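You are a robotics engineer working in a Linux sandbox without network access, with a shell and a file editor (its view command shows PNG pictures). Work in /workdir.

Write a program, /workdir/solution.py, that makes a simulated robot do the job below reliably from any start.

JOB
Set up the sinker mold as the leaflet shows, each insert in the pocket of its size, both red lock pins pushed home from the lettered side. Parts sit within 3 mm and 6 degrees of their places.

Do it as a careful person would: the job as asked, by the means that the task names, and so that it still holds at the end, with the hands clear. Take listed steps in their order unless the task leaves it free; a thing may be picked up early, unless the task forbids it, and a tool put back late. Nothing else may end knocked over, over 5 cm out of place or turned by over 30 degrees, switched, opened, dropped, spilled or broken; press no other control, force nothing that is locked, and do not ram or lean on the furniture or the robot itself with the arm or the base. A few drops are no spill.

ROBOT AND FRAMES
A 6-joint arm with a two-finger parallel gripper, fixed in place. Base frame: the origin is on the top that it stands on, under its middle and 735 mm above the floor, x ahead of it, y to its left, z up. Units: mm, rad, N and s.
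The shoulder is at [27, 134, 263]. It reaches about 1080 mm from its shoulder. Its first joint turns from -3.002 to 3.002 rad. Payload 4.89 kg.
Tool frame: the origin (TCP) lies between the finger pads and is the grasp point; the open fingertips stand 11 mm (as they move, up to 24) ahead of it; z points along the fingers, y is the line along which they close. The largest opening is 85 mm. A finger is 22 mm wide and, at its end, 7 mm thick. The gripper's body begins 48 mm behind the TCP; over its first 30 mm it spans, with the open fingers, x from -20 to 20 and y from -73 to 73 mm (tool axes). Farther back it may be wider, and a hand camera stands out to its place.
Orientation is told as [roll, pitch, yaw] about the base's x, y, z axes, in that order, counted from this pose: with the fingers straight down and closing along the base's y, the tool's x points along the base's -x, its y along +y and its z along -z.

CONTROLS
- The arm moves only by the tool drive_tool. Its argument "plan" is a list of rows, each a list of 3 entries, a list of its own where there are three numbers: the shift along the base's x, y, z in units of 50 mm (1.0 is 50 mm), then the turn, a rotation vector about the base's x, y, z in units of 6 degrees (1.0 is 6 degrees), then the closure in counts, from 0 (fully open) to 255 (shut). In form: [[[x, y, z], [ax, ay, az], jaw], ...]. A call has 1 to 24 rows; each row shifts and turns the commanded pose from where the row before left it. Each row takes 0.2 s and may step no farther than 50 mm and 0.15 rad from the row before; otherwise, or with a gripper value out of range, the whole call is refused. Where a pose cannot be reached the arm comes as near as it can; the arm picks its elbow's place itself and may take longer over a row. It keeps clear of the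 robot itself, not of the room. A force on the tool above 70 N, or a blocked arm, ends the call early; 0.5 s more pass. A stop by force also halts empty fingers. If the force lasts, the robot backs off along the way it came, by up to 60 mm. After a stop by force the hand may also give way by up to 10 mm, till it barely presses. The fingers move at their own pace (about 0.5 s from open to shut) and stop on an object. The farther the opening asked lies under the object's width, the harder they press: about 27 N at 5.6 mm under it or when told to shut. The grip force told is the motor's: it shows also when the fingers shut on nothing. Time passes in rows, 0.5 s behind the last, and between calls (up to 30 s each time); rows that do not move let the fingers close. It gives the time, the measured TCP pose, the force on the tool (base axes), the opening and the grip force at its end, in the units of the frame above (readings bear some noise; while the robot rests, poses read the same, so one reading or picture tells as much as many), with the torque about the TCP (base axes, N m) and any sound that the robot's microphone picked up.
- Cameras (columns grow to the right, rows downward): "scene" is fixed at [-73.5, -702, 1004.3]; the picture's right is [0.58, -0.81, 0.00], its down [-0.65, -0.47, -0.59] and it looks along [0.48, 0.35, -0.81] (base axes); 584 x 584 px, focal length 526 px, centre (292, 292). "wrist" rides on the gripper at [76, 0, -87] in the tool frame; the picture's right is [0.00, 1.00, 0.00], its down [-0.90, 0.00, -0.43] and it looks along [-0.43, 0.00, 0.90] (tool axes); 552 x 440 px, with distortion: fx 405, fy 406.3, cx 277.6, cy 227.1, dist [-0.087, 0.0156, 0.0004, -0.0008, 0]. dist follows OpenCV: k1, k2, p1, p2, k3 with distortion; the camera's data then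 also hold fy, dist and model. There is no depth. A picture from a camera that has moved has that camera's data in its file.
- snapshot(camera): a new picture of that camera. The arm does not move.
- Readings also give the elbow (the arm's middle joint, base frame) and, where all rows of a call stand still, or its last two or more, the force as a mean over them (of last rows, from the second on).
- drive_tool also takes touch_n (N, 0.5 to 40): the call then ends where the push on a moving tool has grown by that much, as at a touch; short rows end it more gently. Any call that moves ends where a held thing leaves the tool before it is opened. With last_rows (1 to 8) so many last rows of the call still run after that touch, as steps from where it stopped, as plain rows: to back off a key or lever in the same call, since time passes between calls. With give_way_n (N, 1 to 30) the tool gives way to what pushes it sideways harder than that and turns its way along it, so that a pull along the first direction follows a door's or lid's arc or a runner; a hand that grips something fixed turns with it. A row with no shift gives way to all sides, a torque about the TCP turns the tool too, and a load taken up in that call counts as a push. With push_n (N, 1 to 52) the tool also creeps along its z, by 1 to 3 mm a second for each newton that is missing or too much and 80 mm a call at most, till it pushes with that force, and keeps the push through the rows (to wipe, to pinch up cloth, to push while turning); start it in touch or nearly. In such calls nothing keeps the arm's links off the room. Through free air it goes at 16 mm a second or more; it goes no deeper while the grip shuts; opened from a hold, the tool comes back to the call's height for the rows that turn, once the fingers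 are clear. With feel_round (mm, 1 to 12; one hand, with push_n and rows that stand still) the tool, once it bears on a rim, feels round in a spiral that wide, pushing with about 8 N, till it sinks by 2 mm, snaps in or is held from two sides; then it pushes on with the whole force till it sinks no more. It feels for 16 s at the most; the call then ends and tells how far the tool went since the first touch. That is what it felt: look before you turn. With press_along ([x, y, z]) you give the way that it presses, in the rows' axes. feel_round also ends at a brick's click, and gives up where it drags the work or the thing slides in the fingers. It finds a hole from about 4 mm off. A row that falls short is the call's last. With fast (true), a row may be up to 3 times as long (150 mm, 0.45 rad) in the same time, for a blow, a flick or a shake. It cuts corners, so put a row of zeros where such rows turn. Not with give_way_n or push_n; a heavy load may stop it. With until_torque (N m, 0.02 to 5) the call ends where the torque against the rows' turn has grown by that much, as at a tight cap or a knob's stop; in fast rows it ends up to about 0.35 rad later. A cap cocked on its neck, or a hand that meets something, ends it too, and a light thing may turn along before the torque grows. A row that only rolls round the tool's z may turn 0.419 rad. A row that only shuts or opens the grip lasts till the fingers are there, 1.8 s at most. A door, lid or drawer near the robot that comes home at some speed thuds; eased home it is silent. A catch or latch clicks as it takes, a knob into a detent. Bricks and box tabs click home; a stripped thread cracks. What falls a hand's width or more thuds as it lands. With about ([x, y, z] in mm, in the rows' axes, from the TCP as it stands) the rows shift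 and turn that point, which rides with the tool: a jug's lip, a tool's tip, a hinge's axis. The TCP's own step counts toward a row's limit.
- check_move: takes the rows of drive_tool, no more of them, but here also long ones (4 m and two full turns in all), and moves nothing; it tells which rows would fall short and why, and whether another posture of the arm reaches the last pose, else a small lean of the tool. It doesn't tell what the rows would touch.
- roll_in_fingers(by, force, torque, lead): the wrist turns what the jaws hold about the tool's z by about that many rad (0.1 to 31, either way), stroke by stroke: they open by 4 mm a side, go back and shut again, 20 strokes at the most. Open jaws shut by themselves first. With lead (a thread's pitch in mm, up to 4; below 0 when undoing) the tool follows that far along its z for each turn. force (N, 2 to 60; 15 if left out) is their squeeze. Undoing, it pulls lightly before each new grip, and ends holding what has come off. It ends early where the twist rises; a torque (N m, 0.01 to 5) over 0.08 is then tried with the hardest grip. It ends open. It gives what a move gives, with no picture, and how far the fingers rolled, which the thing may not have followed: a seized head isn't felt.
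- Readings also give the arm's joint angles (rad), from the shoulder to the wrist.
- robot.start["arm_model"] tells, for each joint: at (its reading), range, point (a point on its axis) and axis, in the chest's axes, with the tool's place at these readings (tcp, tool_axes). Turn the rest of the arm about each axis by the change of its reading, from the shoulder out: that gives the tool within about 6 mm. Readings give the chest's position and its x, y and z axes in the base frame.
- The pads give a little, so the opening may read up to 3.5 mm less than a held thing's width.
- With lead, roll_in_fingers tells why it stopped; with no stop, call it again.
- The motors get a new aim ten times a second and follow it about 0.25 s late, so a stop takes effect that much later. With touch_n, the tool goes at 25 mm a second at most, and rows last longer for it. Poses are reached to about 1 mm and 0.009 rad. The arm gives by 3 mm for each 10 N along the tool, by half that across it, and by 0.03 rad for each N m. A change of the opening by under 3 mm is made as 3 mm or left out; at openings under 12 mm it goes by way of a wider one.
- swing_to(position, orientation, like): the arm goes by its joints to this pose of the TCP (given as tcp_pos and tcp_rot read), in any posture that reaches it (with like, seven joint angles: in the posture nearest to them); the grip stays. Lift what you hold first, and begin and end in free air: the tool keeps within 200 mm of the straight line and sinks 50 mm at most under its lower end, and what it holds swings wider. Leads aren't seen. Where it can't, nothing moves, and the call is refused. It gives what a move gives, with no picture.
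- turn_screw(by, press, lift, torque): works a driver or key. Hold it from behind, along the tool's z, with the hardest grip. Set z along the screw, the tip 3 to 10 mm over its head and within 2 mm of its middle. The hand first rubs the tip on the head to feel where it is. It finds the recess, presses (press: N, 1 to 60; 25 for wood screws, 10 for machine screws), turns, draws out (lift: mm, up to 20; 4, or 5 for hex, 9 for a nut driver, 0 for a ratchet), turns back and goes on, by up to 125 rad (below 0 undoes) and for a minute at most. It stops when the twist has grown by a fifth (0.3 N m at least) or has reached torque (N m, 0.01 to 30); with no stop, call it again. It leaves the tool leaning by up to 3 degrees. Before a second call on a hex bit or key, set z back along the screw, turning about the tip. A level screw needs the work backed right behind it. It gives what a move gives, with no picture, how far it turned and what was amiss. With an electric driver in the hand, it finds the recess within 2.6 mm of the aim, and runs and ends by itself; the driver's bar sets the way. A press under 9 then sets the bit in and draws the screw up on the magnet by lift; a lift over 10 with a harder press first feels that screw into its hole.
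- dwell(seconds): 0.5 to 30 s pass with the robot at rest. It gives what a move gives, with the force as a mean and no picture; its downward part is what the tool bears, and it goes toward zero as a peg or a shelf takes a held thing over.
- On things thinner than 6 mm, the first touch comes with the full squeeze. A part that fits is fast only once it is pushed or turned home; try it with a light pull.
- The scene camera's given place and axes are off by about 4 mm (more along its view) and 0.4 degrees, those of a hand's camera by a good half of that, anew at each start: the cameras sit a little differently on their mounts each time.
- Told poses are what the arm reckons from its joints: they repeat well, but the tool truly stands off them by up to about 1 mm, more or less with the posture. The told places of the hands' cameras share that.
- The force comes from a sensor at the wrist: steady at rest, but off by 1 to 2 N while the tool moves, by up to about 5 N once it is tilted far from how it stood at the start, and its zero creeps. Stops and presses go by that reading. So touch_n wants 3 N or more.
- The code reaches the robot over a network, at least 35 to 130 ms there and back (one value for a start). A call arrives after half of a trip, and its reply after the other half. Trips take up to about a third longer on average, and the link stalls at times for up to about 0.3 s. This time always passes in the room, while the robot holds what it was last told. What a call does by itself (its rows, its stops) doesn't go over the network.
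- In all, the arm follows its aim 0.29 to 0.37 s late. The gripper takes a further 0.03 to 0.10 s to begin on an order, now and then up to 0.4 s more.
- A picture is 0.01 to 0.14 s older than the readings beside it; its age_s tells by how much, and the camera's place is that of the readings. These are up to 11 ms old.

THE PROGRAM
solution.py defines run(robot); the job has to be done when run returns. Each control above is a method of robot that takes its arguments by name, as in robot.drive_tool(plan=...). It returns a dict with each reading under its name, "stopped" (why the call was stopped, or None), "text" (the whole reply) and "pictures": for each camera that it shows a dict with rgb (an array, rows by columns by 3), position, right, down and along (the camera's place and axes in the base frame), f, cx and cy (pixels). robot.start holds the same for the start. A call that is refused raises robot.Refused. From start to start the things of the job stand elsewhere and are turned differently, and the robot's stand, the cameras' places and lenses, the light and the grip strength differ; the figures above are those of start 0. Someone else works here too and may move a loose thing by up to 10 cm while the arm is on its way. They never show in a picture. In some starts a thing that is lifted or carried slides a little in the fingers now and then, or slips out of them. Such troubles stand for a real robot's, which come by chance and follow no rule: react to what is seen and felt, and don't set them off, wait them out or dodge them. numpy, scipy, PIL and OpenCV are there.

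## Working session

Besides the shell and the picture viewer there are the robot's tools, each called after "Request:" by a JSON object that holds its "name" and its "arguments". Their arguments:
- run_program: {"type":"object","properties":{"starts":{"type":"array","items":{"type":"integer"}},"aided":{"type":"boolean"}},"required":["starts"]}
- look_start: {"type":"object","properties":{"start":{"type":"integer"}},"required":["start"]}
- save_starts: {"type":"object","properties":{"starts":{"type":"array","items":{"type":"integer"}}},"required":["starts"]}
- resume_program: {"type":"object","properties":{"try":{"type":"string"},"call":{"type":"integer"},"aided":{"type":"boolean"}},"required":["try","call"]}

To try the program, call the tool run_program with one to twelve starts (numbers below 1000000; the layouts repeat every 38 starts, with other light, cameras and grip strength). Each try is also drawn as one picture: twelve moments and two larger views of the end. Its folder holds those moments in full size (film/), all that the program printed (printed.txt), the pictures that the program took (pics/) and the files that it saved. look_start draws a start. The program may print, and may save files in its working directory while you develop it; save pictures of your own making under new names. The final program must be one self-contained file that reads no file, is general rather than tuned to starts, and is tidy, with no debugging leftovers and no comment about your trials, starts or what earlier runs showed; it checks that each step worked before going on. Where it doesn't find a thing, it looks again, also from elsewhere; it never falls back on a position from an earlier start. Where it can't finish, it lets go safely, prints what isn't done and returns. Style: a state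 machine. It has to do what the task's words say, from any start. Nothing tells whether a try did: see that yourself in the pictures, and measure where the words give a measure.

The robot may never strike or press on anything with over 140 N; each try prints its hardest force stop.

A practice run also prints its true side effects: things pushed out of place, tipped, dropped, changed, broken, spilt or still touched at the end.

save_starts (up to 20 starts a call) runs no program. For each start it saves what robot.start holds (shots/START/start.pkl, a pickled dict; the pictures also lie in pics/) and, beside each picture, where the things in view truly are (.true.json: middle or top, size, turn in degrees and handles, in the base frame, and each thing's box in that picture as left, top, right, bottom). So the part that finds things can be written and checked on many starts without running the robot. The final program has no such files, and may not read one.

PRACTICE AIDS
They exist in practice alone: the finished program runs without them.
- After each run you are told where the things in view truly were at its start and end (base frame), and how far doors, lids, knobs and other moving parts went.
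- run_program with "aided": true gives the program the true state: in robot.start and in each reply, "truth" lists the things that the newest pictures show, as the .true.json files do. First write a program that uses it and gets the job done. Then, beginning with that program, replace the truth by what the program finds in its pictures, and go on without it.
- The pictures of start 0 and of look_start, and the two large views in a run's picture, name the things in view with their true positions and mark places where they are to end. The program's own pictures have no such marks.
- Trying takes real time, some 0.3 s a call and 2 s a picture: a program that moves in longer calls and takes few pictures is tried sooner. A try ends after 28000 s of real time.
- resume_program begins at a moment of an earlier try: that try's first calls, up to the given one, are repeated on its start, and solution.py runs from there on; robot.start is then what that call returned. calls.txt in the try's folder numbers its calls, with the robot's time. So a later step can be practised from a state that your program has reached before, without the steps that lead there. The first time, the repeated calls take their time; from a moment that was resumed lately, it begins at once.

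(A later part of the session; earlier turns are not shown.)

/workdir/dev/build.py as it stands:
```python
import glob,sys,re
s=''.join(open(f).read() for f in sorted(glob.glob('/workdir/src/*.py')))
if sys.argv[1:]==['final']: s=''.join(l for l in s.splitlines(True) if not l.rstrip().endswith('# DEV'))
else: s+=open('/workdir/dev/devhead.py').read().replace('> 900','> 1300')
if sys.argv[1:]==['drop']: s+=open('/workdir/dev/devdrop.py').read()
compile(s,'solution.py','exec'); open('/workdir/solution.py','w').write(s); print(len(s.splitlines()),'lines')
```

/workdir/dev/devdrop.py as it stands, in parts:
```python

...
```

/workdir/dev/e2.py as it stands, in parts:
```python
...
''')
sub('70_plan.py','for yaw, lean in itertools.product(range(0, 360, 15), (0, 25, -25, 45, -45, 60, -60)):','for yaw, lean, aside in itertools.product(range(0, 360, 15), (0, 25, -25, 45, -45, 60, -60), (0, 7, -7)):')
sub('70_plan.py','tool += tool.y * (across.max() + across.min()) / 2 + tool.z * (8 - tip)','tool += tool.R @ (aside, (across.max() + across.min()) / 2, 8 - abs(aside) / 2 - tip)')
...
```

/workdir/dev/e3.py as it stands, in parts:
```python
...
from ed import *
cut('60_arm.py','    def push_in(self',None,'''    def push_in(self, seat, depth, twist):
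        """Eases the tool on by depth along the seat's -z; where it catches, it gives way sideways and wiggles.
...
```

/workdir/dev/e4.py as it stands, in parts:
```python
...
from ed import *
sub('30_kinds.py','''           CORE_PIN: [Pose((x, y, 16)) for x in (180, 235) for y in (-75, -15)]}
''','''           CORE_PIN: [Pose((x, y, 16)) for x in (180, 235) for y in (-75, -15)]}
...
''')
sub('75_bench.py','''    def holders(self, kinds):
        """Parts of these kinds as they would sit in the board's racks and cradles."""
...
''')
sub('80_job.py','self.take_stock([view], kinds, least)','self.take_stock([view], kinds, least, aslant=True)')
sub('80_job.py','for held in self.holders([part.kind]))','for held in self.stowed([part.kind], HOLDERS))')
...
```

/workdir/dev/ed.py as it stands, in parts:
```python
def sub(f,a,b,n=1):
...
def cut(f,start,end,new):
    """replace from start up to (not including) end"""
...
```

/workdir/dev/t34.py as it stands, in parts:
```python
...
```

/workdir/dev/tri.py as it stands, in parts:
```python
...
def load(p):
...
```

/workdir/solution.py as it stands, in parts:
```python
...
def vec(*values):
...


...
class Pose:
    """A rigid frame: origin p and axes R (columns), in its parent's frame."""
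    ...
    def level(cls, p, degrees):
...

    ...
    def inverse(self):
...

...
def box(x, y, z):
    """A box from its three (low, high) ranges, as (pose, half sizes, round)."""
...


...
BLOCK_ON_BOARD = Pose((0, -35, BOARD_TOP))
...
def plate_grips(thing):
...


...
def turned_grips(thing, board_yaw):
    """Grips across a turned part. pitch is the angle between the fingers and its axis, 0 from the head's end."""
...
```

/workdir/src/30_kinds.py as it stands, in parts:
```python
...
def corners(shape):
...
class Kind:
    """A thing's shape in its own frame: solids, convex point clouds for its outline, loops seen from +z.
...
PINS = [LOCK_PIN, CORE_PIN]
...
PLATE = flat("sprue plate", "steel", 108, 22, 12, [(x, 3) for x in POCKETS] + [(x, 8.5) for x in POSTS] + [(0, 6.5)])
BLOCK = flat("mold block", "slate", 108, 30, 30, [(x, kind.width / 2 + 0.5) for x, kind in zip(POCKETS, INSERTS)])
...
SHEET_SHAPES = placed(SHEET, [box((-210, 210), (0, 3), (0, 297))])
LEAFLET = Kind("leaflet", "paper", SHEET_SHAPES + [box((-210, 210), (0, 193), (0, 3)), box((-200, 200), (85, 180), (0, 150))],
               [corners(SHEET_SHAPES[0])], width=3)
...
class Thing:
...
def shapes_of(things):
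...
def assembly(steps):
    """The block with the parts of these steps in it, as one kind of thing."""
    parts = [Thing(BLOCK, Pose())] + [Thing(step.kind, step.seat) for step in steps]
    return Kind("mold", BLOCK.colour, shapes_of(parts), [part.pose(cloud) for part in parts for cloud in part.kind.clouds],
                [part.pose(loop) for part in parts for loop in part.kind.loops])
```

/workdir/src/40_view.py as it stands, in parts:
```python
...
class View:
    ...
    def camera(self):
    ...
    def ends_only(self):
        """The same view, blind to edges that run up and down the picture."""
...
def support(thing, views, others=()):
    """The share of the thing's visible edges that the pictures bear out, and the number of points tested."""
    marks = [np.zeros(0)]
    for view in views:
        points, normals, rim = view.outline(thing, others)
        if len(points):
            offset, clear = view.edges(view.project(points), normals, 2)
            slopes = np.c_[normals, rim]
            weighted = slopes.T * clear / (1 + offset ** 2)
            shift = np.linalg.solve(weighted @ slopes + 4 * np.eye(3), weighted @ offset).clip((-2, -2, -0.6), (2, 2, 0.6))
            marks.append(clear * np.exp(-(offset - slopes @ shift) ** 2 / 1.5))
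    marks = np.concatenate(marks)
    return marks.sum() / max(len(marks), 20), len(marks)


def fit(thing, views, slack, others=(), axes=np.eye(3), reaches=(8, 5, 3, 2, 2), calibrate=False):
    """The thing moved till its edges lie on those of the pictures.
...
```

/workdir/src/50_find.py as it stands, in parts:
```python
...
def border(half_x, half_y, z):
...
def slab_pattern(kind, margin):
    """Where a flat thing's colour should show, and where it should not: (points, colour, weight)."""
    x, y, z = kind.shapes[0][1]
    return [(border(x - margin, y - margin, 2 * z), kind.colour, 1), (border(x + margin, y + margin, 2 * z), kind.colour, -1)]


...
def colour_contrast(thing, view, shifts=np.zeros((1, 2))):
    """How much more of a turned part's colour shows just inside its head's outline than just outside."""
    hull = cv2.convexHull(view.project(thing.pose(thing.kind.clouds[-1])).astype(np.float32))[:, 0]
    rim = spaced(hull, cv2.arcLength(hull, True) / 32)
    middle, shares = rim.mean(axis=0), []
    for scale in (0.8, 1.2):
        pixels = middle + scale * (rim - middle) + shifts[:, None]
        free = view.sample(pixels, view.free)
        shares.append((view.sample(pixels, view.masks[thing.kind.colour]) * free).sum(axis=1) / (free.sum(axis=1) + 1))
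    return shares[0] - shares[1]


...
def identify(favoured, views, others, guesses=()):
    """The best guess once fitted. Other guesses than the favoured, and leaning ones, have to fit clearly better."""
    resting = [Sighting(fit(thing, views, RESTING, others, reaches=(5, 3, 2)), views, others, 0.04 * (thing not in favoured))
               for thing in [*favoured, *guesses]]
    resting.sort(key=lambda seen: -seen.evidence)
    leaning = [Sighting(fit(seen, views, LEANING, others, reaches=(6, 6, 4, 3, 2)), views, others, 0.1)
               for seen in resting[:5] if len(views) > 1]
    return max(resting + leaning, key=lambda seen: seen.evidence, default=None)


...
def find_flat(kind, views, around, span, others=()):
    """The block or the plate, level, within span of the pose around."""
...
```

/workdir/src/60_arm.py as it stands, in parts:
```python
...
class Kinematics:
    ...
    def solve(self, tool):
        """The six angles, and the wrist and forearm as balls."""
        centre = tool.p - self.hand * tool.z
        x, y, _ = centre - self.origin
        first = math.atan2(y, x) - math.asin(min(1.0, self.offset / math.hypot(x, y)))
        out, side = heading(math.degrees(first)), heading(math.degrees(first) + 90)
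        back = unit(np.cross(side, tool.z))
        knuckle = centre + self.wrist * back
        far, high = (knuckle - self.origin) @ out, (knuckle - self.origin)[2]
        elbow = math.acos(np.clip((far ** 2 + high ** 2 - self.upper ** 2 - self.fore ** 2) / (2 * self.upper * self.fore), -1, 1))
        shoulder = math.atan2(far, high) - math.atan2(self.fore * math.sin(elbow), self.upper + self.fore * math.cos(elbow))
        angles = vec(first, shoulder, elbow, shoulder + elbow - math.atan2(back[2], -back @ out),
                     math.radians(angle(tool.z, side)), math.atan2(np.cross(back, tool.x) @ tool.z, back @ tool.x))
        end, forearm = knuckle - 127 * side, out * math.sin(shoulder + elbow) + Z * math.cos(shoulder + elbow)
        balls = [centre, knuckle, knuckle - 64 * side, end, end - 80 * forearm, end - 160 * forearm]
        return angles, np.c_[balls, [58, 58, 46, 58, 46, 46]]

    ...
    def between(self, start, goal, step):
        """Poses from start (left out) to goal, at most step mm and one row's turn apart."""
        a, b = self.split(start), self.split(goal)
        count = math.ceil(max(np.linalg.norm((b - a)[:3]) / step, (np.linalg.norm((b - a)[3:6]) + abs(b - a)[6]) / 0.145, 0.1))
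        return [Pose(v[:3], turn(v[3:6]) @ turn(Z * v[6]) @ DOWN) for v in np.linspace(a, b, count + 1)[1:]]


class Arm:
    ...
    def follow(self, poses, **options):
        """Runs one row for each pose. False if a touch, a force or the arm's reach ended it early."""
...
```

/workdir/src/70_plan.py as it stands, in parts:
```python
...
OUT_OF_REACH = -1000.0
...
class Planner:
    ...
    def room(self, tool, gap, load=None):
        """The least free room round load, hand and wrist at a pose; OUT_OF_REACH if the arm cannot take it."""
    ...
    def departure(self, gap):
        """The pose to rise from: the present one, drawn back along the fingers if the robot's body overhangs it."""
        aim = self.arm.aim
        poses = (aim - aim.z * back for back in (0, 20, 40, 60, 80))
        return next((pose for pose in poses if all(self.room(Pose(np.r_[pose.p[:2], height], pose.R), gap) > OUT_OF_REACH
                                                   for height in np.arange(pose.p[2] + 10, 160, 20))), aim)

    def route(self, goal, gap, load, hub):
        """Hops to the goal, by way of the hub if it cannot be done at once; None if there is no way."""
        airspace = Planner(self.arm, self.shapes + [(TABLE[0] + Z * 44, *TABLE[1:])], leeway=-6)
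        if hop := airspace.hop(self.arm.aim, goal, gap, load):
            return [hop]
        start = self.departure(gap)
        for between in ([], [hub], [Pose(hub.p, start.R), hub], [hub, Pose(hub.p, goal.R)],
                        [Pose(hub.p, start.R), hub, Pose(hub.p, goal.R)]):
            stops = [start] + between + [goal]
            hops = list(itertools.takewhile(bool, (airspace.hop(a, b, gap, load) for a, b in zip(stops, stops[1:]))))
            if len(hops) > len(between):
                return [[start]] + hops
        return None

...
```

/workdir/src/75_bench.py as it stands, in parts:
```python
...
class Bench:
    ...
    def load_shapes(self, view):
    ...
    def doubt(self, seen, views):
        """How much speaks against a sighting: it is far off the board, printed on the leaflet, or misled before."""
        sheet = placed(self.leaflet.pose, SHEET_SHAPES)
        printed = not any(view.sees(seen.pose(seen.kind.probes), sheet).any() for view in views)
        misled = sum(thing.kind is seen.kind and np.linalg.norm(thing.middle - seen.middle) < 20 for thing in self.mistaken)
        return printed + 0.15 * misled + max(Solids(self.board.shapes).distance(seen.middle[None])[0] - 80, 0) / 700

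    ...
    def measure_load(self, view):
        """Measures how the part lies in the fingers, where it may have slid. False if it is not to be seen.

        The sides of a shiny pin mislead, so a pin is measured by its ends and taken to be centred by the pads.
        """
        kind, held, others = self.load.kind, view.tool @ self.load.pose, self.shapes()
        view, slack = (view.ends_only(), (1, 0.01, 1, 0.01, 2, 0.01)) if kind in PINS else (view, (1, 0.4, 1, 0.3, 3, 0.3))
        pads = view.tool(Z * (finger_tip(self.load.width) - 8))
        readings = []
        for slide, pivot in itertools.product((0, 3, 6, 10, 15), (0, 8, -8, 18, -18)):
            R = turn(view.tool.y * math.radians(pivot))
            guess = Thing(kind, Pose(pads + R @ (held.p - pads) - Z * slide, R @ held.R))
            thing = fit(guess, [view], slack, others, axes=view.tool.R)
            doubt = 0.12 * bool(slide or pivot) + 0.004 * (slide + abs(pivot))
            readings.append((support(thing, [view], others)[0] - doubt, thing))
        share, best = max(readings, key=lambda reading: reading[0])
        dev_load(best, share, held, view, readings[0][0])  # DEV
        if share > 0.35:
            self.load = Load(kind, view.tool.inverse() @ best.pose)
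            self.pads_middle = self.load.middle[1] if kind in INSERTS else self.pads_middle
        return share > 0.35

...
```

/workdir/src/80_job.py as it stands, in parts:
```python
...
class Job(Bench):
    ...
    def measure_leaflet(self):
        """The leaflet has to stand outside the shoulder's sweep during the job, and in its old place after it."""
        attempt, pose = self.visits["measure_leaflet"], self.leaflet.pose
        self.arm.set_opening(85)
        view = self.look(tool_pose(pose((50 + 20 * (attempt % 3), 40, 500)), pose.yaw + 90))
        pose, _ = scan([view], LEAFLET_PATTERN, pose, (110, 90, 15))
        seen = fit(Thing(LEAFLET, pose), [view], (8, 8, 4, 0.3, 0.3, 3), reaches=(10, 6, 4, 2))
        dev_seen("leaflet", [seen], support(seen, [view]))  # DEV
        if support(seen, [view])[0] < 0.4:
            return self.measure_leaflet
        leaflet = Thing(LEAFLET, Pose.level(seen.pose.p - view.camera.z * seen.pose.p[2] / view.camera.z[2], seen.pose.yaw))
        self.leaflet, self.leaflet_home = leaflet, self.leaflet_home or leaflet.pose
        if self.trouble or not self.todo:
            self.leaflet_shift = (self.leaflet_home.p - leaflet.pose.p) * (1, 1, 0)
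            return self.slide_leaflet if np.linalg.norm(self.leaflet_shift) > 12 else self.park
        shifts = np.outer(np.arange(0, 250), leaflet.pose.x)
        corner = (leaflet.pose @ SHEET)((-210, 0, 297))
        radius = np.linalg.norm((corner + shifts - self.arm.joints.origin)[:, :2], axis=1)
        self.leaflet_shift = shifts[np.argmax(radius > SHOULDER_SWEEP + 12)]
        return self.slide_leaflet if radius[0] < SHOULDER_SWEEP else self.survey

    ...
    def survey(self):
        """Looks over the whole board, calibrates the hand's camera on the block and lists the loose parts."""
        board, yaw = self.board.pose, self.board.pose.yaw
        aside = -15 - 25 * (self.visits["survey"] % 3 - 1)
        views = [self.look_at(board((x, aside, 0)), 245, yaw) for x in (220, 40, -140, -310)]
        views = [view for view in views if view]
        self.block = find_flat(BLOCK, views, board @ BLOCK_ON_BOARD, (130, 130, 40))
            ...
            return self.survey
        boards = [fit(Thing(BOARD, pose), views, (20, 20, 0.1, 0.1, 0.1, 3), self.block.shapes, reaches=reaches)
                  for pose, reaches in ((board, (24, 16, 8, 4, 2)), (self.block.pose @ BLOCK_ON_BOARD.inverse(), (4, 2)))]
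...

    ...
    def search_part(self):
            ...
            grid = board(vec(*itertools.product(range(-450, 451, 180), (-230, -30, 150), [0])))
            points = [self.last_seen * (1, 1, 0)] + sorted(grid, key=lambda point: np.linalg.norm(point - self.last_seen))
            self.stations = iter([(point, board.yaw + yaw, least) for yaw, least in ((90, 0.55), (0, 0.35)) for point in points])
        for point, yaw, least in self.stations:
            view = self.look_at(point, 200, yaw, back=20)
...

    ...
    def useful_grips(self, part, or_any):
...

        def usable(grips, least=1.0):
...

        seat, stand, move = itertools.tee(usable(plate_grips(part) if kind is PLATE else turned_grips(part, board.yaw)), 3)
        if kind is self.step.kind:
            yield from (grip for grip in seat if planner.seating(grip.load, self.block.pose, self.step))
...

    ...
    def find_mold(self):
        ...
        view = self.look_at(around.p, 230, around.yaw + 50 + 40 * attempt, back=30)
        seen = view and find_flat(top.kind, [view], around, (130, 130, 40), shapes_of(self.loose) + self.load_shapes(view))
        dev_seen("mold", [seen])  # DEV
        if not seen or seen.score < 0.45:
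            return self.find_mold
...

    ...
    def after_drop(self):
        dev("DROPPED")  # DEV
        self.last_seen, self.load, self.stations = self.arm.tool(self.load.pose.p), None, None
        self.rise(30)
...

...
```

```bash
cd /workdir; cat > dev/e5.py <<'E'
import sys; sys.path.insert(0,'dev')
from ed import *
cut('30_kinds.py','LEAFLET = Kind("leaflet"','TABLE = ','''FOOT_SHAPES = [box((-210, 210), (0, 193), (0, 3)), box((-200, 200), (85, 180), (0, 150))]
LEAFLET = Kind("leaflet", "paper", SHEET_SHAPES + FOOT_SHAPES, [corners(SHEET_SHAPES[0])], width=3)

''')
cut('30_kinds.py','    return Kind("mold"',None,'''    clouds = [part.pose(cloud) for part in parts for cloud in part.kind.clouds]
    loops = [part.pose(loop) for part in parts for loop in part.kind.loops]
    return Kind("mold", BLOCK.colour, shapes_of(parts), clouds, loops)
''')
sub('40_view.py','''weighted @ offset).clip((-2, -2, -0.6), (2, 2, 0.6))
''','''weighted @ offset)
            shift = shift.clip((-2, -2, -0.6), (2, 2, 0.6))
''')
sub('50_find.py','kind.colour, 1), (border(x + margin','kind.colour, 1),\n            (border(x + margin')
sub('50_find.py','''reaches=(5, 3, 2)), views, others, 0.04 * (thing not in favoured))
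               for thing in [*favoured, *guesses]]''','''reaches=(5, 3, 2)), views, others, doubt)
               for things, doubt in ((favoured, 0.0), (guesses, 0.04)) for thing in things]''')
sub('50_find.py','cv2.arcLength(hull, True) / 32','max(cv2.arcLength(hull, True), 1) / 32')
cut('60_arm.py','        elbow = math.acos','        angles = vec(first','''        upper, fore = self.upper, self.fore
        elbow = math.acos(np.clip((far ** 2 + high ** 2 - upper ** 2 - fore ** 2) / (2 * upper * fore), -1, 1))
        shoulder = math.atan2(far, high) - math.atan2(fore * math.sin(elbow), upper + fore * math.cos(elbow))
''')
cut('60_arm.py','        count = math.ceil','        return [Pose(v[:3]','''        shift, turning = np.linalg.norm((b - a)[:3]), np.linalg.norm((b - a)[3:6]) + abs(b - a)[6]
        count = math.ceil(max(shift / step, turning / 0.145, 0.1))
''')
sub('75_bench.py','''< 20 for thing in self.mistaken)''','''< 20
                     for thing in self.mistaken)''')
sub('75_bench.py','''        view, slack = (view.ends_only(), (1, 0.01, 1, 0.01, 2, 0.01)) if kind in PINS else (view, (1, 0.4, 1, 0.3, 3, 0.3))
''','''        slack = (1, 0.4, 1, 0.3, 3, 0.3)
        if kind in PINS:
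            view, slack = view.ends_only(), (1, 0.01, 1, 0.01, 2, 0.01)
''')
sub('80_job.py','''        leaflet = Thing(LEAFLET, Pose.level(seen.pose.p - view.camera.z * seen.pose.p[2] / view.camera.z[2], seen.pose.yaw))
''','''        on_table = seen.pose.p - view.camera.z * seen.pose.p[2] / view.camera.z[2]
        leaflet = Thing(LEAFLET, Pose.level(on_table, seen.pose.yaw))
''')
sub('80_job.py','''            points = [self.last_seen * (1, 1, 0)] + sorted(grid, key=lambda point: np.linalg.norm(point - self.last_seen))
            self.stations = iter([(point, board.yaw + yaw, least) for yaw, least in ((90, 0.55), (0, 0.35)) for point in points])
''','''            points = [self.last_seen * (1, 1, 0)] + sorted(grid, key=lambda p: np.linalg.norm(p - self.last_seen))
            self.stations = iter([(point, board.yaw + yaw, least)
                                  for yaw, least in ((90, 0.55), (0, 0.35)) for point in points])
''')
sub('80_job.py','''        seat, stand, move = itertools.tee(usable(plate_grips(part) if kind is PLATE else turned_grips(part, board.yaw)), 3)
''','''        usual = plate_grips(part) if kind is PLATE else turned_grips(part, board.yaw)
        seat, stand, move = itertools.tee(usable(usual), 3)
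''')
sub('80_job.py','''        seen = view and find_flat(top.kind, [view], around, (130, 130, 40), shapes_of(self.loose) + self.load_shapes(view))
''','''        if not view:
            return self.find_mold
        seen = find_flat(top.kind, [view], around, (130, 130, 40), shapes_of(self.loose) + self.load_shapes(view))
''')
sub('80_job.py','if not seen or seen.score < 0.45:','if seen.score < 0.45:')
sub('80_job.py','self.arm.tool(self.load.pose.p), None, None','self.arm.tool(Z * 20), None, None')
E
python dev/e5.py; python dev/build.py final; awk 'length>120{print FILENAME":"FNR": "length": "$0}' solution.py | cut -c1-175; python dev/build.py; OMP_NUM_THREADS=1 python dev/mock.py 2 0.004 3 12
```

```text
1676 lines
solution.py:416: 122:         bent = np.c_[x * grow + 2 * p1 * x * y + p2 * (rr + 2 * x * x), y * grow + p1 * (rr + 2 * y * y) + 2 * p2 * x * y]
solution.py:464: 122:         merit = np.where((here >= before) & (here >= after), (here - 1.5 * askew) / light, 0) / (1 + (steps / reach) ** 2)
solution.py:834: 122:         self.follow([axis @ Pose.level((0, 0, 0), degrees * k) @ axis.inverse() @ pose for k in (0, 1, 0, -1) * 2 + (0,)])
solution.py:924: 121:         sides, pitches = [Z], {45: 0, 60: 2, 70: 8, 90: 18} if kind is LOCK_PIN else {30: 3, 45: 0, 60: 5, 90: 0, 135: 0}
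solution.py:1072: 121:         return next((pose for pose in poses if all(self.room(Pose(np.r_[pose.p[:2], height], pose.R), gap) > OUT_OF_REACH
solution.py:1387: 121:         self.block = fit(self.block, close, (5, 5, 0.3, 0.1, 0.1, 3), calibrate=True, reaches=(14, 10, 8, 5, 3, 2, 2, 2))
solution.py:1392: 122:                   for pose, reaches in ((board, (24, 16, 8, 4, 2)), (self.block.pose @ BLOCK_ON_BOARD.inverse(), (4, 2)))]
solution.py:1446: 122:         """Grips that seat the part, then those that stand it up for a better grip, then (or_any) all that can move it."""
1745 lines
The mold is set up.
  layout 3: clock 362 cpu 14 set_down 2 make_room 0 back_off 0 slide 0 drops 0 leeway 11
The mold is set up.
  layout 12: clock 504 cpu 17 set_down 4 make_room 0 back_off 0 slide 2 drops 2 leeway 4
```

```bash
cd /workdir; cat > dev/e6.py <<'E'
import sys; sys.path.insert(0,'dev')
from ed import *
sub('40_view.py','(rr + 2 * x * x), y * grow','(rr + 2 * x * x),\n                     y * grow')
sub('40_view.py','''        merit = np.where((here >= before) & (here >= after), (here - 1.5 * askew) / light, 0) / (1 + (steps / reach) ** 2)
''','''        peak = (here >= before) & (here >= after)
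        merit = peak * (here - 1.5 * askew) / light / (1 + (steps / reach) ** 2)
''')
sub('60_arm.py','''        self.follow([axis @ Pose.level((0, 0, 0), degrees * k) @ axis.inverse() @ pose for k in (0, 1, 0, -1) * 2 + (0,)])
''','''        twists = [Pose.level((0, 0, 0), degrees * k) for k in (0, 1, 0, -1, 0, 1, 0, -1, 0)]
        self.follow([axis @ twist @ axis.inverse() @ pose for twist in twists])
''')
sub('70_plan.py','''        sides, pitches = [Z], {45: 0, 60: 2,''','''        sides = [Z]
        pitches = {45: 0, 60: 2,''')
cut('70_plan.py','        aim = self.arm.aim\n        poses = ','    def route','''        aim = self.arm.aim
        for back in (0, 20, 40, 60, 80):
            pose = aim - aim.z * back
            if all(self.room(pose + Z * rise, gap) > OUT_OF_REACH for rise in np.arange(10, 160 - pose.p[2], 20)):
                return pose
        return aim

''')
sub('80_job.py','''        self.block = fit(self.block, close, (5, 5, 0.3, 0.1, 0.1, 3), calibrate=True, reaches=(14, 10, 8, 5, 3, 2, 2, 2))
''','''        self.block = fit(self.block, close, (5, 5, 0.3, 0.1, 0.1, 3), reaches=(14, 10, 8, 5, 3, 2, 2, 2),
                         calibrate=True)
''')
sub('80_job.py','''        boards = [fit(''','''        under_block = self.block.pose @ BLOCK_ON_BOARD.inverse()
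        boards = [fit(''')
sub('80_job.py','(self.block.pose @ BLOCK_ON_BOARD.inverse(), (4, 2)))]','(under_block, (4, 2)))]')
sub('80_job.py','"""Grips that seat the part, then those that stand it up for a better grip, then (or_any) all that can move it."""','"""Grips that seat the part, then those that stand it up for a better grip, then (or_any) all that move it."""')
E
python dev/e6.py; python dev/build.py final; awk 'length>120{print FILENAME":"FNR": "length}' solution.py; python dev/build.py; OMP_NUM_THREADS=1 python dev/mock.py 2 0.0 25; python dev/t34.py | tail -2; python dev/build.py drop; mkdir -p dev/old/src026; cp src/*.py dev/old/src026/
```

```text
1684 lines
1753 lines
The mold is set up.
  layout 25: clock 356 cpu 33 set_down 2 make_room 0 back_off 0 slide 0 drops 0 leeway -6
279 1.5 [([1.0, 0.0, -0.0], 20, np.float64(0.84))]
294 2.4 [([1.0, -0.0, -0.0], 20, np.float64(0.77))]
1772 lines
```

Request:
{"name": "run_program", "arguments": {"starts": [80], "aided": true}}

```text
start 80: the program ran to its end; ended at 707 s after 332 calls; force stops 0; side effects: none; picture: runs/026_start80/film.png
truly, at the start (base frame, mm): quarter ounce insert middle [532.0, -288.0, 30.0], turned -15.0 degrees; half ounce insert middle [396.0, -153.0, 12.0], turned 177.0 degrees; one ounce insert middle [365.0, -406.0, 30.0], turned 99.0 degrees; two ounce insert middle [233.0, -427.0, 30.0], turned -119.0 degrees; sprue plate middle [435.0, -227.0, 28.0], turned 0.0 degrees; lock pin middle [245.0, -235.0, 27.0], turned 0.0 degrees; lock pin middle [645.0, -235.0, 27.0], turned 0.0 degrees; core pin middle [625.0, -386.0, 45.0], turned 0.0 degrees; core pin middle [679.0, -387.0, 45.0], turned 0.0 degrees; core pin middle [625.0, -326.0, 45.0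], turned 0.0 degrees; core pin middle [680.0, -326.0, 45.0], turned 0.0 degrees; pouring cup middle [218.0, -173.0, 27.0], turned -25.0 degrees; mold leaflet middle [485.0, -36.0, 133.0], turned 0.0 degrees; mold parts board middle [445.0, -312.0, 21.0], turned 0.0 degrees; mold block middle [445.0, -347.0, 50.0], turned 0.0 degrees
truly, at the end (base frame, mm): one ounce insert middle [465.0, -347.0, 42.0], turned 174.0 degrees; two ounce insert middle [506.0, -347.0, 42.0], turned 91.0 degrees; sprue plate middle [446.0, -347.0, 66.0], turned 0.0 degrees; lock pin middle [351.0, -358.0, 75.0], turned 1.0 degrees; lock pin middle [539.0, -358.0, 75.0], turned -1.0 degrees; core pin middle [426.0, -347.0, 65.0], turned -15.0 degrees; core pin middle [506.0, -346.0, 65.0], turned 165.0 degrees; core pin middle [385.0, -347.0, 65.0], turned 75.0 degrees; core pin middle [466.0, -347.0, 65.0], turned -161.0 degrees; pouring cup middle [446.0, -347.0, 77.0], turned 11.0 degrees; mold leaflet middle [485.0, -36.0, 133.0], turned -1.0 degrees
The mold is set up.
```

```bash
cd /workdir; python dev/build.py final; grep -c -i "dev\b\|dev_\|truth" solution.py; md5sum solution.py; cp solution.py dev/old/final_a.py; grep -h "INJECT\|tilt 20" runs/026_start80/log.txt | cut -c1-110 | head -5
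```

```text
1684 lines
0
a185b43df6f86716eb225ca4de7d4b30  solution.py
352#165 INJECTED lock pin 6 13 [591.9, -347.8, 122.4]
479#225 INJECTED core pin 6 14 [596.0, -350.7, 161.7]
484#228   stock core pin [ 676.9 -331.6   63.4] tilt 20 yaw 6.4 0.54 T[-2.1 -3.6 18.4] t4
557#264 INJECTED pouring cup 4 16 [228.9, -173.0, 150.1]
```

Request:
{"name": "run_program", "arguments": {"starts": [1001,1002,1003,1004,1005,1006,1007,1008,1009,1010,1011,1012]}}

```text
start 1001: the program ran to its end; ended at 534 s after 285 calls; force stops 0; side effects: none; picture: runs/027_start1001/film.png
truly, at the start (base frame, mm): quarter ounce insert middle [351.0, -427.0, 30.0], turned 172.0 degrees; half ounce insert middle [185.0, -418.0, 30.0], turned -67.0 degrees; one ounce insert middle [260.0, -491.0, 14.0], turned 178.0 degrees; two ounce insert middle [497.0, -425.0, 30.0], turned -120.0 degrees; sprue plate middle [435.0, -227.0, 28.0], turned 0.0 degrees; lock pin middle [245.0, -235.0, 27.0], turned 0.0 degrees; lock pin middle [645.0, -235.0, 27.0], turned 0.0 degrees; core pin middle [625.0, -386.0, 45.0], turned 0.0 degrees; core pin middle [679.0, -387.0, 45.0], turned 0.0 degrees; core pin middle [625.0, -326.0, 45.0], turned 0.0 degrees; core pin middle [680.0, -326.0, 45.0], turned 0.0 degrees; pouring cup middle [281.0, -154.0, 15.0], turned -49.0 degrees; mold leaflet middle [445.0, -27.0, 133.0], turned 0.0 degrees
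truly, at the end (base frame, mm): sprue plate middle [445.0, -348.0, 66.0], turned 0.0 degrees; lock pin middle [351.0, -359.0, 75.0], turned 1.0 degrees; lock pin middle [539.0, -359.0, 75.0], turned 0.0 degrees; core pin middle [426.0, -347.0, 65.0], turned -15.0 degrees; core pin middle [505.0, -348.0, 65.0], turned 165.0 degrees; core pin middle [385.0, -347.0, 65.0], turned 75.0 degrees; core pin middle [465.0, -348.0, 65.0], turned -15.0 degrees; pouring cup middle [445.0, -348.0, 77.0], turned -49.0 degrees; mold leaflet middle [446.0, -28.0, 133.0], turned 1.0 degrees
The mold is set up.

start 1002: the program ran to its end; ended at 449 s after 241 calls; force stops 0; side effects: none; picture: runs/027_start1002/film.png
truly, at the start (base frame, mm): quarter ounce insert middle [330.0, -417.0, 30.0], turned 45.0 degrees; half ounce insert middle [178.0, -340.0, 30.0], turned 38.0 degrees; one ounce insert middle [387.0, -448.0, 30.0], turned 134.0 degrees; two ounce insert middle [589.0, -356.0, 30.0], turned -90.0 degrees; sprue plate middle [435.0, -227.0, 28.0], turned 0.0 degrees; lock pin middle [245.0, -235.0, 27.0], turned 0.0 degrees; lock pin middle [645.0, -235.0, 27.0], turned 0.0 degrees; core pin middle [625.0, -386.0, 45.0], turned 0.0 degrees; core pin middle [679.0, -387.0, 45.0], turned 0.0 degrees; core pin middle [625.0, -326.0, 45.0], turned 0.0 degrees; core pin middle [680.0, -326.0, 45.0], turned 0.0 degrees; pouring cup middle [248.0, -159.0, 15.0], turned 141.0 degrees; mold leaflet middle [419.0, -23.0, 133.0], turned 1.0 degrees; mold block middle [445.0, -347.0, 50.0], turned 0.0 degrees; mold parts board middle [445.0, -312.0, 21.0], turned 0.0 degrees
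truly, at the end (base frame, mm): two ounce insert middle [505.0, -347.0, 42.0], turned 90.0 degrees; sprue plate middle [444.0, -347.0, 66.0], turned 0.0 degrees; lock pin middle [351.0, -358.0, 75.0], turned 0.0 degrees; lock pin middle [538.0, -358.0, 75.0], turned 0.0 degrees; core pin middle [424.0, -347.0, 65.0], turned -15.0 degrees; core pin middle [504.0, -347.0, 65.0], turned 165.0 degrees; core pin middle [384.0, -347.0, 65.0], turned 75.0 degrees; core pin middle [464.0, -347.0, 65.0], turned -15.0 degrees; pouring cup middle [444.0, -347.0, 77.0], turned 172.0 degrees; mold leaflet middle [422.0, -24.0, 133.0], turned 1.0 degrees
The mold is set up.

start 1003: the program ran to its end; ended at 407 s after 189 calls; force stops 0; side effects: none; picture: runs/027_start1003/film.png
truly, at the start (base frame, mm): quarter ounce insert middle [591.0, -375.0, 30.0], turned -151.0 degrees; half ounce insert middle [313.0, -362.0, 30.0], turned 36.0 degrees; one ounce insert middle [473.0, -435.0, 18.0], turned 145.0 degrees; two ounce insert middle [403.0, -428.0, 18.0], turned -89.0 degrees; sprue plate middle [485.0, -177.0, 28.0], turned 0.0 degrees; lock pin middle [295.0, -185.0, 27.0], turned 0.0 degrees; lock pin middle [695.0, -185.0, 27.0], turned 0.0 degrees; core pin middle [675.0, -336.0, 45.0], turned 0.0 degrees; core pin middle [729.0, -337.0, 45.0], turned 0.0 degrees; core pin middle [675.0, -276.0, 45.0], turned 0.0 degrees; core pin middle [730.0, -276.0, 45.0], turned 0.0 degrees; pouring cup middle [256.0, -420.0, 15.0], turned -4.0 degrees; mold leaflet middle [474.0, 28.0, 133.0], turned -1.0 degrees
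truly, at the end (base frame, mm): quarter ounce insert middle [435.0, -297.0, 42.0], turned 29.0 degrees; half ounce insert middle [475.0, -297.0, 42.0], turned 51.0 degrees; one ounce insert middle [515.0, -297.0, 42.0], turned 161.0 degrees; two ounce insert middle [556.0, -296.0, 42.0], turned 105.0 degrees; sprue plate middle [485.0, -177.0, 28.0], turned 0.0 degrees; lock pin middle [295.0, -185.0, 27.0], turned 0.0 degrees; lock pin middle [695.0, -185.0, 27.0], turned 0.0 degrees; core pin middle [675.0, -336.0, 45.0], turned 0.0 degrees; core pin middle [729.0, -337.0, 45.0], turned 0.0 degrees; core pin middle [675.0, -276.0, 45.0], turned 0.0 degrees; core pin middle [730.0, -276.0, 45.0], turned 0.0 degrees; pouring cup middle [256.0, -420.0, 15.0], turned -4.0 degrees; mold leaflet middle [475.0, 27.0, 133.0], turned -1.0 degrees
Not done (no sprue plate is to be found that can be gripped): sprue plate, lock pin 1, lock pin 2, core pin 1, core pin 2, core pin 3, core pin 4, pouring cup.

start 1004: the program ran to its end; ended at 422 s after 221 calls; force stops 0; side effects: none; picture: runs/027_start1004/film.png
truly, at the start (base frame, mm): quarter ounce insert middle [367.0, -418.0, 30.0], turned -95.0 degrees; half ounce insert middle [254.0, -489.0, 18.0], turned -1.0 degrees; one ounce insert middle [428.0, -490.0, 18.0], turned 31.0 degrees; two ounce insert middle [597.0, -250.0, 30.0], turned 164.0 degrees; sprue plate middle [435.0, -227.0, 28.0], turned 0.0 degrees; lock pin middle [245.0, -235.0, 27.0], turned 0.0 degrees; lock pin middle [645.0, -235.0, 27.0], turned 0.0 degrees; core pin middle [625.0, -386.0, 45.0], turned 0.0 degrees; core pin middle [679.0, -387.0, 45.0], turned 0.0 degrees; core pin middle [625.0, -326.0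, 45.0], turned 0.0 degrees; core pin middle [680.0, -326.0, 45.0], turned 0.0 degrees; pouring cup middle [300.0, -256.0, 27.0], turned 90.0 degrees; mold leaflet middle [420.0, -38.0, 133.0], turned 3.0 degrees
truly, at the end (base frame, mm): sprue plate middle [445.0, -347.0, 66.0], turned 0.0 degrees; lock pin middle [351.0, -358.0, 75.0], turned 0.0 degrees; lock pin middle [538.0, -358.0, 75.0], turned -1.0 degrees; core pin middle [425.0, -347.0, 65.0], turned -15.0 degrees; core pin middle [505.0, -346.0, 65.0], turned 165.0 degrees; core pin middle [384.0, -347.0, 65.0], turned 75.0 degrees; core pin middle [465.0, -347.0, 65.0], turned -15.0 degrees; pouring cup middle [445.0, -347.0, 77.0], turned 106.0 degrees; mold leaflet middle [420.0, -39.0, 133.0], turned 3.0 degrees
The mold is set up.

start 1005: the program ran to its end; ended at 573 s after 284 calls; force stops 0; side effects: none; picture: runs/027_start1005/film.png
truly, at the start (base frame, mm): quarter ounce insert middle [547.0, -109.0, 18.0], turned 98.0 degrees; half ounce insert middle [161.0, -259.0, 18.0], turned 38.0 degrees; one ounce insert middle [428.0, -234.0, 30.0], turned 67.0 degrees; two ounce insert middle [303.0, -436.0, 18.0], turned 31.0 degrees; sprue plate middle [485.0, -177.0, 28.0], turned 0.0 degrees; lock pin middle [295.0, -185.0, 27.0], turned 0.0 degrees; lock pin middle [695.0, -185.0, 27.0], turned 0.0 degrees; core pin middle [675.0, -336.0, 45.0], turned 0.0 degrees; core pin middle [729.0, -337.0, 45.0], turned 0.0 degrees; core pin middle [675.0, -276.0, 45.0], turned 0.0 degrees; core pin middle [730.0, -276.0, 45.0], turned 0.0 degrees; pouring cup middle [484.0, -103.0, 15.0], turned -88.0 degrees; mold leaflet middle [473.0, 26.0, 133.0],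 turned -2.0 degrees
truly, at the end (base frame, mm): two ounce insert middle [554.0, -296.0, 42.0], turned -113.0 degrees; sprue plate middle [494.0, -296.0, 66.0], turned 0.0 degrees; lock pin middle [400.0, -308.0, 75.0], turned 0.0 degrees; lock pin middle [588.0, -308.0, 75.0], turned 0.0 degrees; core pin middle [473.0, -296.0, 65.0], turned -15.0 degrees; core pin middle [554.0, -296.0, 65.0], turned 164.0 degrees; core pin middle [433.0, -296.0, 65.0], turned 75.0 degrees; core pin middle [513.0, -296.0, 65.0], turned -15.0 degrees; pouring cup middle [493.0, -296.0, 77.0], turned -104.0 degrees; mold leaflet middle [475.0, 25.0, 133.0], turned -1.0 degrees
The mold is set up.

start 1006: the program ran to its end; ended at 654 s after 319 calls; force stops 0; side effects: none; picture: runs/027_start1006/film.png
truly, at the start (base frame, mm): quarter ounce insert middle [205.0, -431.0, 30.0], turned 104.0 degrees; half ounce insert middle [183.0, -140.0, 12.0], turned 2.0 degrees; one ounce insert middle [112.0, -477.0, 18.0], turned 178.0 degrees; two ounce insert middle [423.0, -485.0, 16.0], turned 1.0 degrees; sprue plate middle [335.0, -227.0, 28.0], turned 0.0 degrees; lock pin middle [145.0, -235.0, 27.0], turned 0.0 degrees; lock pin middle [545.0, -235.0, 27.0], turned 0.0 degrees; core pin middle [525.0, -386.0, 45.0], turned 0.0 degrees; core pin middle [579.0, -387.0, 45.0], turned 0.0 degrees; core pin middle [525.0, -326.0, 45.0], turned 0.0 degrees; core pin middle [580.0, -326.0, 45.0], turned 0.0 degrees; pouring cup middle [69.0, -287.0, 27.0], turned 15.0 degrees; mold leaflet middle [374.0, -17.0, 133.0], turned 1.0 degrees
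truly, at the end (base frame, mm): one ounce insert middle [364.0, -347.0, 42.0], turned -152.0 degrees; two ounce insert middle [405.0, -346.0, 42.0], turned -167.0 degrees; sprue plate middle [345.0, -348.0, 66.0], turned 0.0 degrees; lock pin middle [251.0, -359.0, 75.0], turned -5.0 degrees; lock pin middle [439.0, -359.0, 75.0], turned -2.0 degrees; core pin middle [325.0, -348.0, 65.0], turned -29.0 degrees; core pin middle [405.0, -347.0, 65.0], turned 164.0 degrees; core pin middle [285.0, -348.0, 65.0], turned 76.0 degrees; core pin middle [365.0, -348.0, 65.0], turned -29.0 degrees; pouring cup middle [345.0, -347.0, 77.0], turned 61.0 degrees; mold leaflet middle [376.0, -24.0, 133.0], turned 1.0 degrees
The mold is set up.

start 1007: the program ran to its end; ended at 661 s after 357 calls; force stops 0; side effects: none; picture: runs/027_start1007/film.png
truly, at the start (base frame, mm): quarter ounce insert middle [610.0, 103.0, 30.0], turned 163.0 degrees; half ounce insert middle [295.0, -11.0, 30.0], turned 156.0 degrees; one ounce insert middle [368.0, -21.0, 30.0], turned -70.0 degrees; two ounce insert middle [535.0, -81.0, 18.0], turned 168.0 degrees; sprue plate middle [433.0, 182.0, 28.0], turned 45.0 degrees; lock pin middle [304.0, 43.0, 27.0], turned 45.0 degrees; lock pin middle [587.0, 326.0, 27.0], turned 45.0 degrees; core pin middle [680.0, 204.0, 45.0], turned 45.0 degrees; core pin middle [719.0, 242.0, 45.0], turned 45.0 degrees; core pin middle [637.0, 247.0, 45.0], turned 45.0 degrees; core pin middle [676.0, 286.0, 45.0], turned 45.0 degrees; pouring cup middle [310.0, -133.0, 11.0], turned 141.0 degrees; mold leaflet middle [309.0, 335.0, 133.0], turned 43.0 degrees; mold parts board middle [500.0, 129.0, 21.0], turned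 45.0 degrees; mold block middle [525.0, 105.0, 50.0], turned 45.0 degrees
truly, at the end (base frame, mm): sprue plate middle [525.0, 106.0, 66.0], turned 45.0 degrees; lock pin middle [467.0, 31.0, 75.0], turned 47.0 degrees; lock pin middle [600.0, 164.0, 75.0], turned 45.0 degrees; core pin middle [512.0, 91.0, 65.0], turned 30.0 degrees; core pin middle [568.0, 149.0, 65.0], turned -151.0 degrees; core pin middle [483.0, 63.0, 65.0], turned 119.0 degrees; core pin middle [540.0, 120.0, 65.0], turned -59.0 degrees; pouring cup middle [526.0, 106.0, 77.0], turned 92.0 degrees; mold leaflet middle [309.0, 335.0, 133.0], turned 43.0 degrees
The mold is set up.

start 1008: the program ran to its end; ended at 419 s after 221 calls; force stops 0; side effects: none; picture: runs/027_start1008/film.png
truly, at the start (base frame, mm): quarter ounce insert middle [373.0, -98.0, 18.0], turned -171.0 degrees; half ounce insert middle [380.0, -357.0, 30.0], turned 14.0 degrees; one ounce insert middle [348.0, -292.0, 30.0], turned -105.0 degrees; two ounce insert middle [184.0, -269.0, 18.0], turned 124.0 degrees; sprue plate middle [485.0, -177.0, 28.0], turned 0.0 degrees; lock pin middle [295.0, -185.0, 27.0], turned 0.0 degrees; lock pin middle [695.0, -185.0, 27.0], turned 0.0 degrees; core pin middle [675.0, -336.0, 45.0], turned 0.0 degrees; core pin middle [729.0, -337.0, 45.0], turned 0.0 degrees; core pin middle [675.0, -276.0, 45.0], turned 0.0 degrees; core pin middle [730.0, -276.0, 45.0], turned 0.0 degrees; pouring cup middle [216.0, -341.0, 27.0], turned 34.0 degrees; mold leaflet middle [514.0, 30.0, 133.0], turned 0.0 degrees; mold parts board middle [495.0, -262.0, 21.0], turned 0.0 degrees; mold block middle [495.0, -297.0, 50.0], turned 0.0 degrees
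truly, at the end (base frame, mm): two ounce insert middle [555.0, -298.0, 42.0], turned -26.0 degrees; sprue plate middle [495.0, -298.0, 66.0], turned 0.0 degrees; lock pin middle [401.0, -309.0, 75.0], turned 1.0 degrees; lock pin middle [589.0, -309.0, 75.0], turned 0.0 degrees; core pin middle [475.0, -298.0, 65.0], turned -15.0 degrees; core pin middle [555.0, -298.0, 65.0], turned 165.0 degrees; core pin middle [435.0, -298.0, 65.0], turned 75.0 degrees; core pin middle [514.0, -298.0, 65.0], turned -15.0 degrees; pouring cup middle [495.0, -298.0, 77.0], turned 77.0 degrees; mold leaflet middle [514.0, 30.0, 133.0], turned 0.0 degrees
The mold is set up.

start 1009: the program ran to its end; ended at 429 s after 219 calls; force stops 0; side effects: none; picture: runs/027_start1009/film.png
truly, at the start (base frame, mm): quarter ounce insert middle [578.0, -374.0, 30.0], turned 114.0 degrees; half ounce insert middle [248.0, -422.0, 18.0], turned -137.0 degrees; one ounce insert middle [517.0, -417.0, 18.0], turned -115.0 degrees; two ounce insert middle [402.0, -374.0, 30.0], turned 48.0 degrees; sprue plate middle [485.0, -177.0, 28.0], turned 0.0 degrees; lock pin middle [295.0, -185.0, 27.0], turned 0.0 degrees; lock pin middle [695.0, -185.0, 27.0], turned 0.0 degrees; core pin middle [675.0, -336.0, 45.0], turned 0.0 degrees; core pin middle [729.0, -337.0, 45.0], turned 0.0 degrees; core pin middle [675.0, -276.0, 45.0], turned 0.0 degrees; core pin middle [730.0, -276.0, 45.0], turned 0.0 degrees; pouring cup middle [184.0, -320.0, 15.0], turned 170.0 degrees; mold block middle [495.0, -297.0, 50.0], turned 0.0 degrees; mold parts board middle [495.0, -262.0, 21.0], turned 0.0 degrees; mold leaflet middle [513.0, 15.0, 133.0], turned 5.0 degrees
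truly, at the end (base frame, mm): sprue plate middle [496.0, -297.0, 66.0], turned 0.0 degrees; lock pin middle [401.0, -308.0, 75.0], turned 0.0 degrees; lock pin middle [589.0, -309.0, 75.0], turned -1.0 degrees; core pin middle [476.0, -297.0, 65.0], turned -16.0 degrees; core pin middle [556.0, -297.0, 65.0], turned 164.0 degrees; core pin middle [436.0, -296.0, 65.0], turned 75.0 degrees; core pin middle [516.0, -297.0, 65.0], turned -16.0 degrees; pouring cup middle [496.0, -296.0, 77.0], turned -145.0 degrees; mold leaflet middle [513.0, 15.0, 133.0], turned 5.0 degrees
The mold is set up.

start 1010: the program ran to its end; ended at 526 s after 260 calls; force stops 0; side effects: none; picture: runs/027_start1010/film.png
truly, at the start (base frame, mm): quarter ounce insert middle [155.0, -329.0, 18.0], turned -80.0 degrees; half ounce insert middle [350.0, -89.0, 12.0], turned -2.0 degrees; one ounce insert middle [333.0, -222.0, 30.0], turned 107.0 degrees; two ounce insert middle [574.0, -426.0, 18.0], turned -110.0 degrees; sprue plate middle [485.0, -177.0, 28.0], turned 0.0 degrees; lock pin middle [295.0, -185.0, 27.0], turned 0.0 degrees; lock pin middle [695.0, -185.0, 27.0], turned 0.0 degrees; core pin middle [675.0, -336.0, 45.0], turned 0.0 degrees; core pin middle [729.0, -337.0, 45.0], turned 0.0 degrees; core pin middle [675.0, -276.0, 45.0], turned 0.0 degrees; core pin middle [730.0, -276.0, 45.0], turned 0.0 degrees; pouring cup middle [400.0, -424.0, 15.0], turned -27.0 degrees; mold leaflet middle [488.0, 29.0, 133.0], turned 1.0 degrees
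truly, at the end (base frame, mm): sprue plate middle [494.0, -296.0, 66.0], turned 0.0 degrees; lock pin middle [400.0, -308.0, 75.0], turned 0.0 degrees; lock pin middle [588.0, -308.0, 75.0], turned -1.0 degrees; core pin middle [474.0, -296.0, 65.0], turned -15.0 degrees; core pin middle [555.0, -296.0, 65.0], turned 165.0 degrees; core pin middle [434.0, -296.0, 65.0], turned 78.0 degrees; core pin middle [514.0, -296.0, 65.0], turned -16.0 degrees; pouring cup middle [495.0, -296.0, 77.0], turned -11.0 degrees; mold leaflet middle [488.0, 29.0, 133.0], turned 1.0 degrees
The mold is set up.

start 1011: the program ran to its end; ended at 470 s after 242 calls; force stops 0; side effects: none; picture: runs/027_start1011/film.png
truly, at the start (base frame, mm): quarter ounce insert middle [448.0, -366.0, 18.0], turned 10.0 degrees; half ounce insert middle [571.0, -75.0, 30.0], turned 143.0 degrees; one ounce insert middle [365.0, -41.0, 19.0], turned -10.0 degrees; two ounce insert middle [177.0, -316.0, 18.0], turned 56.0 degrees; sprue plate middle [485.0, -127.0, 28.0], turned 0.0 degrees; lock pin middle [295.0, -135.0, 27.0], turned 0.0 degrees; lock pin middle [695.0, -135.0, 27.0], turned 0.0 degrees; core pin middle [675.0, -286.0, 45.0], turned 0.0 degrees; core pin middle [729.0, -287.0, 45.0], turned 0.0 degrees; core pin middle [675.0, -226.0, 45.0], turned 0.0 degrees; core pin middle [730.0, -226.0, 45.0], turned 0.0 degrees; pouring cup middle [398.0, -317.0, 27.0], turned -98.0 degrees; mold block middle [495.0, -247.0, 50.0], turned 0.0 degrees; mold parts board middle [495.0, -212.0, 21.0], turned 0.0 degrees
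truly, at the end (base frame, mm): sprue plate middle [494.0, -247.0, 66.0], turned 0.0 degrees; lock pin middle [400.0, -258.0, 75.0], turned 0.0 degrees; lock pin middle [589.0, -260.0, 75.0], turned 0.0 degrees; core pin middle [474.0, -248.0, 65.0], turned -15.0 degrees; core pin middle [554.0, -248.0, 65.0], turned 164.0 degrees; core pin middle [434.0, -247.0, 65.0], turned 76.0 degrees; core pin middle [514.0, -248.0, 65.0], turned -16.0 degrees; pouring cup middle [493.0, -248.0, 77.0], turned -158.0 degrees; mold leaflet middle [495.0, 73.0, 133.0], turned 0.0 degrees
The mold is set up.

start 1012: the program ran to its end; ended at 432 s after 225 calls; force stops 0; side effects: none; picture: runs/027_start1012/film.png
truly, at the start (base frame, mm): quarter ounce insert middle [204.0, -355.0, 18.0], turned 48.0 degrees; half ounce insert middle [330.0, -391.0, 30.0], turned 36.0 degrees; one ounce insert middle [393.0, -369.0, 30.0], turned 13.0 degrees; two ounce insert middle [492.0, -422.0, 18.0], turned 173.0 degrees; sprue plate middle [485.0, -177.0, 28.0], turned 0.0 degrees; lock pin middle [295.0, -185.0, 27.0], turned 0.0 degrees; lock pin middle [695.0, -185.0, 27.0], turned 0.0 degrees; core pin middle [675.0, -336.0, 45.0], turned 0.0 degrees; core pin middle [729.0, -337.0, 45.0], turned 0.0 degrees; core pin middle [675.0, -276.0, 45.0], turned 0.0 degrees; core pin middle [730.0, -276.0, 45.0], turned 0.0 degrees; pouring cup middle [339.0, -218.0, 27.0], turned 94.0 degrees; mold leaflet middle [503.0, 9.0, 133.0], turned -4.0 degrees; mold parts board middle [495.0, -262.0, 21.0], turned 0.0 degrees; mold block middle [495.0, -297.0, 50.0], turned 0.0 degrees
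truly, at the end (base frame, mm): sprue plate middle [496.0, -296.0, 66.0], turned 0.0 degrees; lock pin middle [402.0, -308.0, 75.0], turned 1.0 degrees; lock pin middle [590.0, -308.0, 75.0], turned 0.0 degrees; core pin middle [476.0, -297.0, 65.0], turned -15.0 degrees; core pin middle [557.0, -296.0, 65.0], turned 165.0 degrees; core pin middle [436.0, -297.0, 65.0], turned 75.0 degrees; core pin middle [516.0, -296.0, 65.0], turned -15.0 degrees; pouring cup middle [497.0, -296.0, 77.0], turned 108.0 degrees; mold leaflet middle [503.0, 9.0, 133.0], turned -4.0 degrees
The mold is set up.
```

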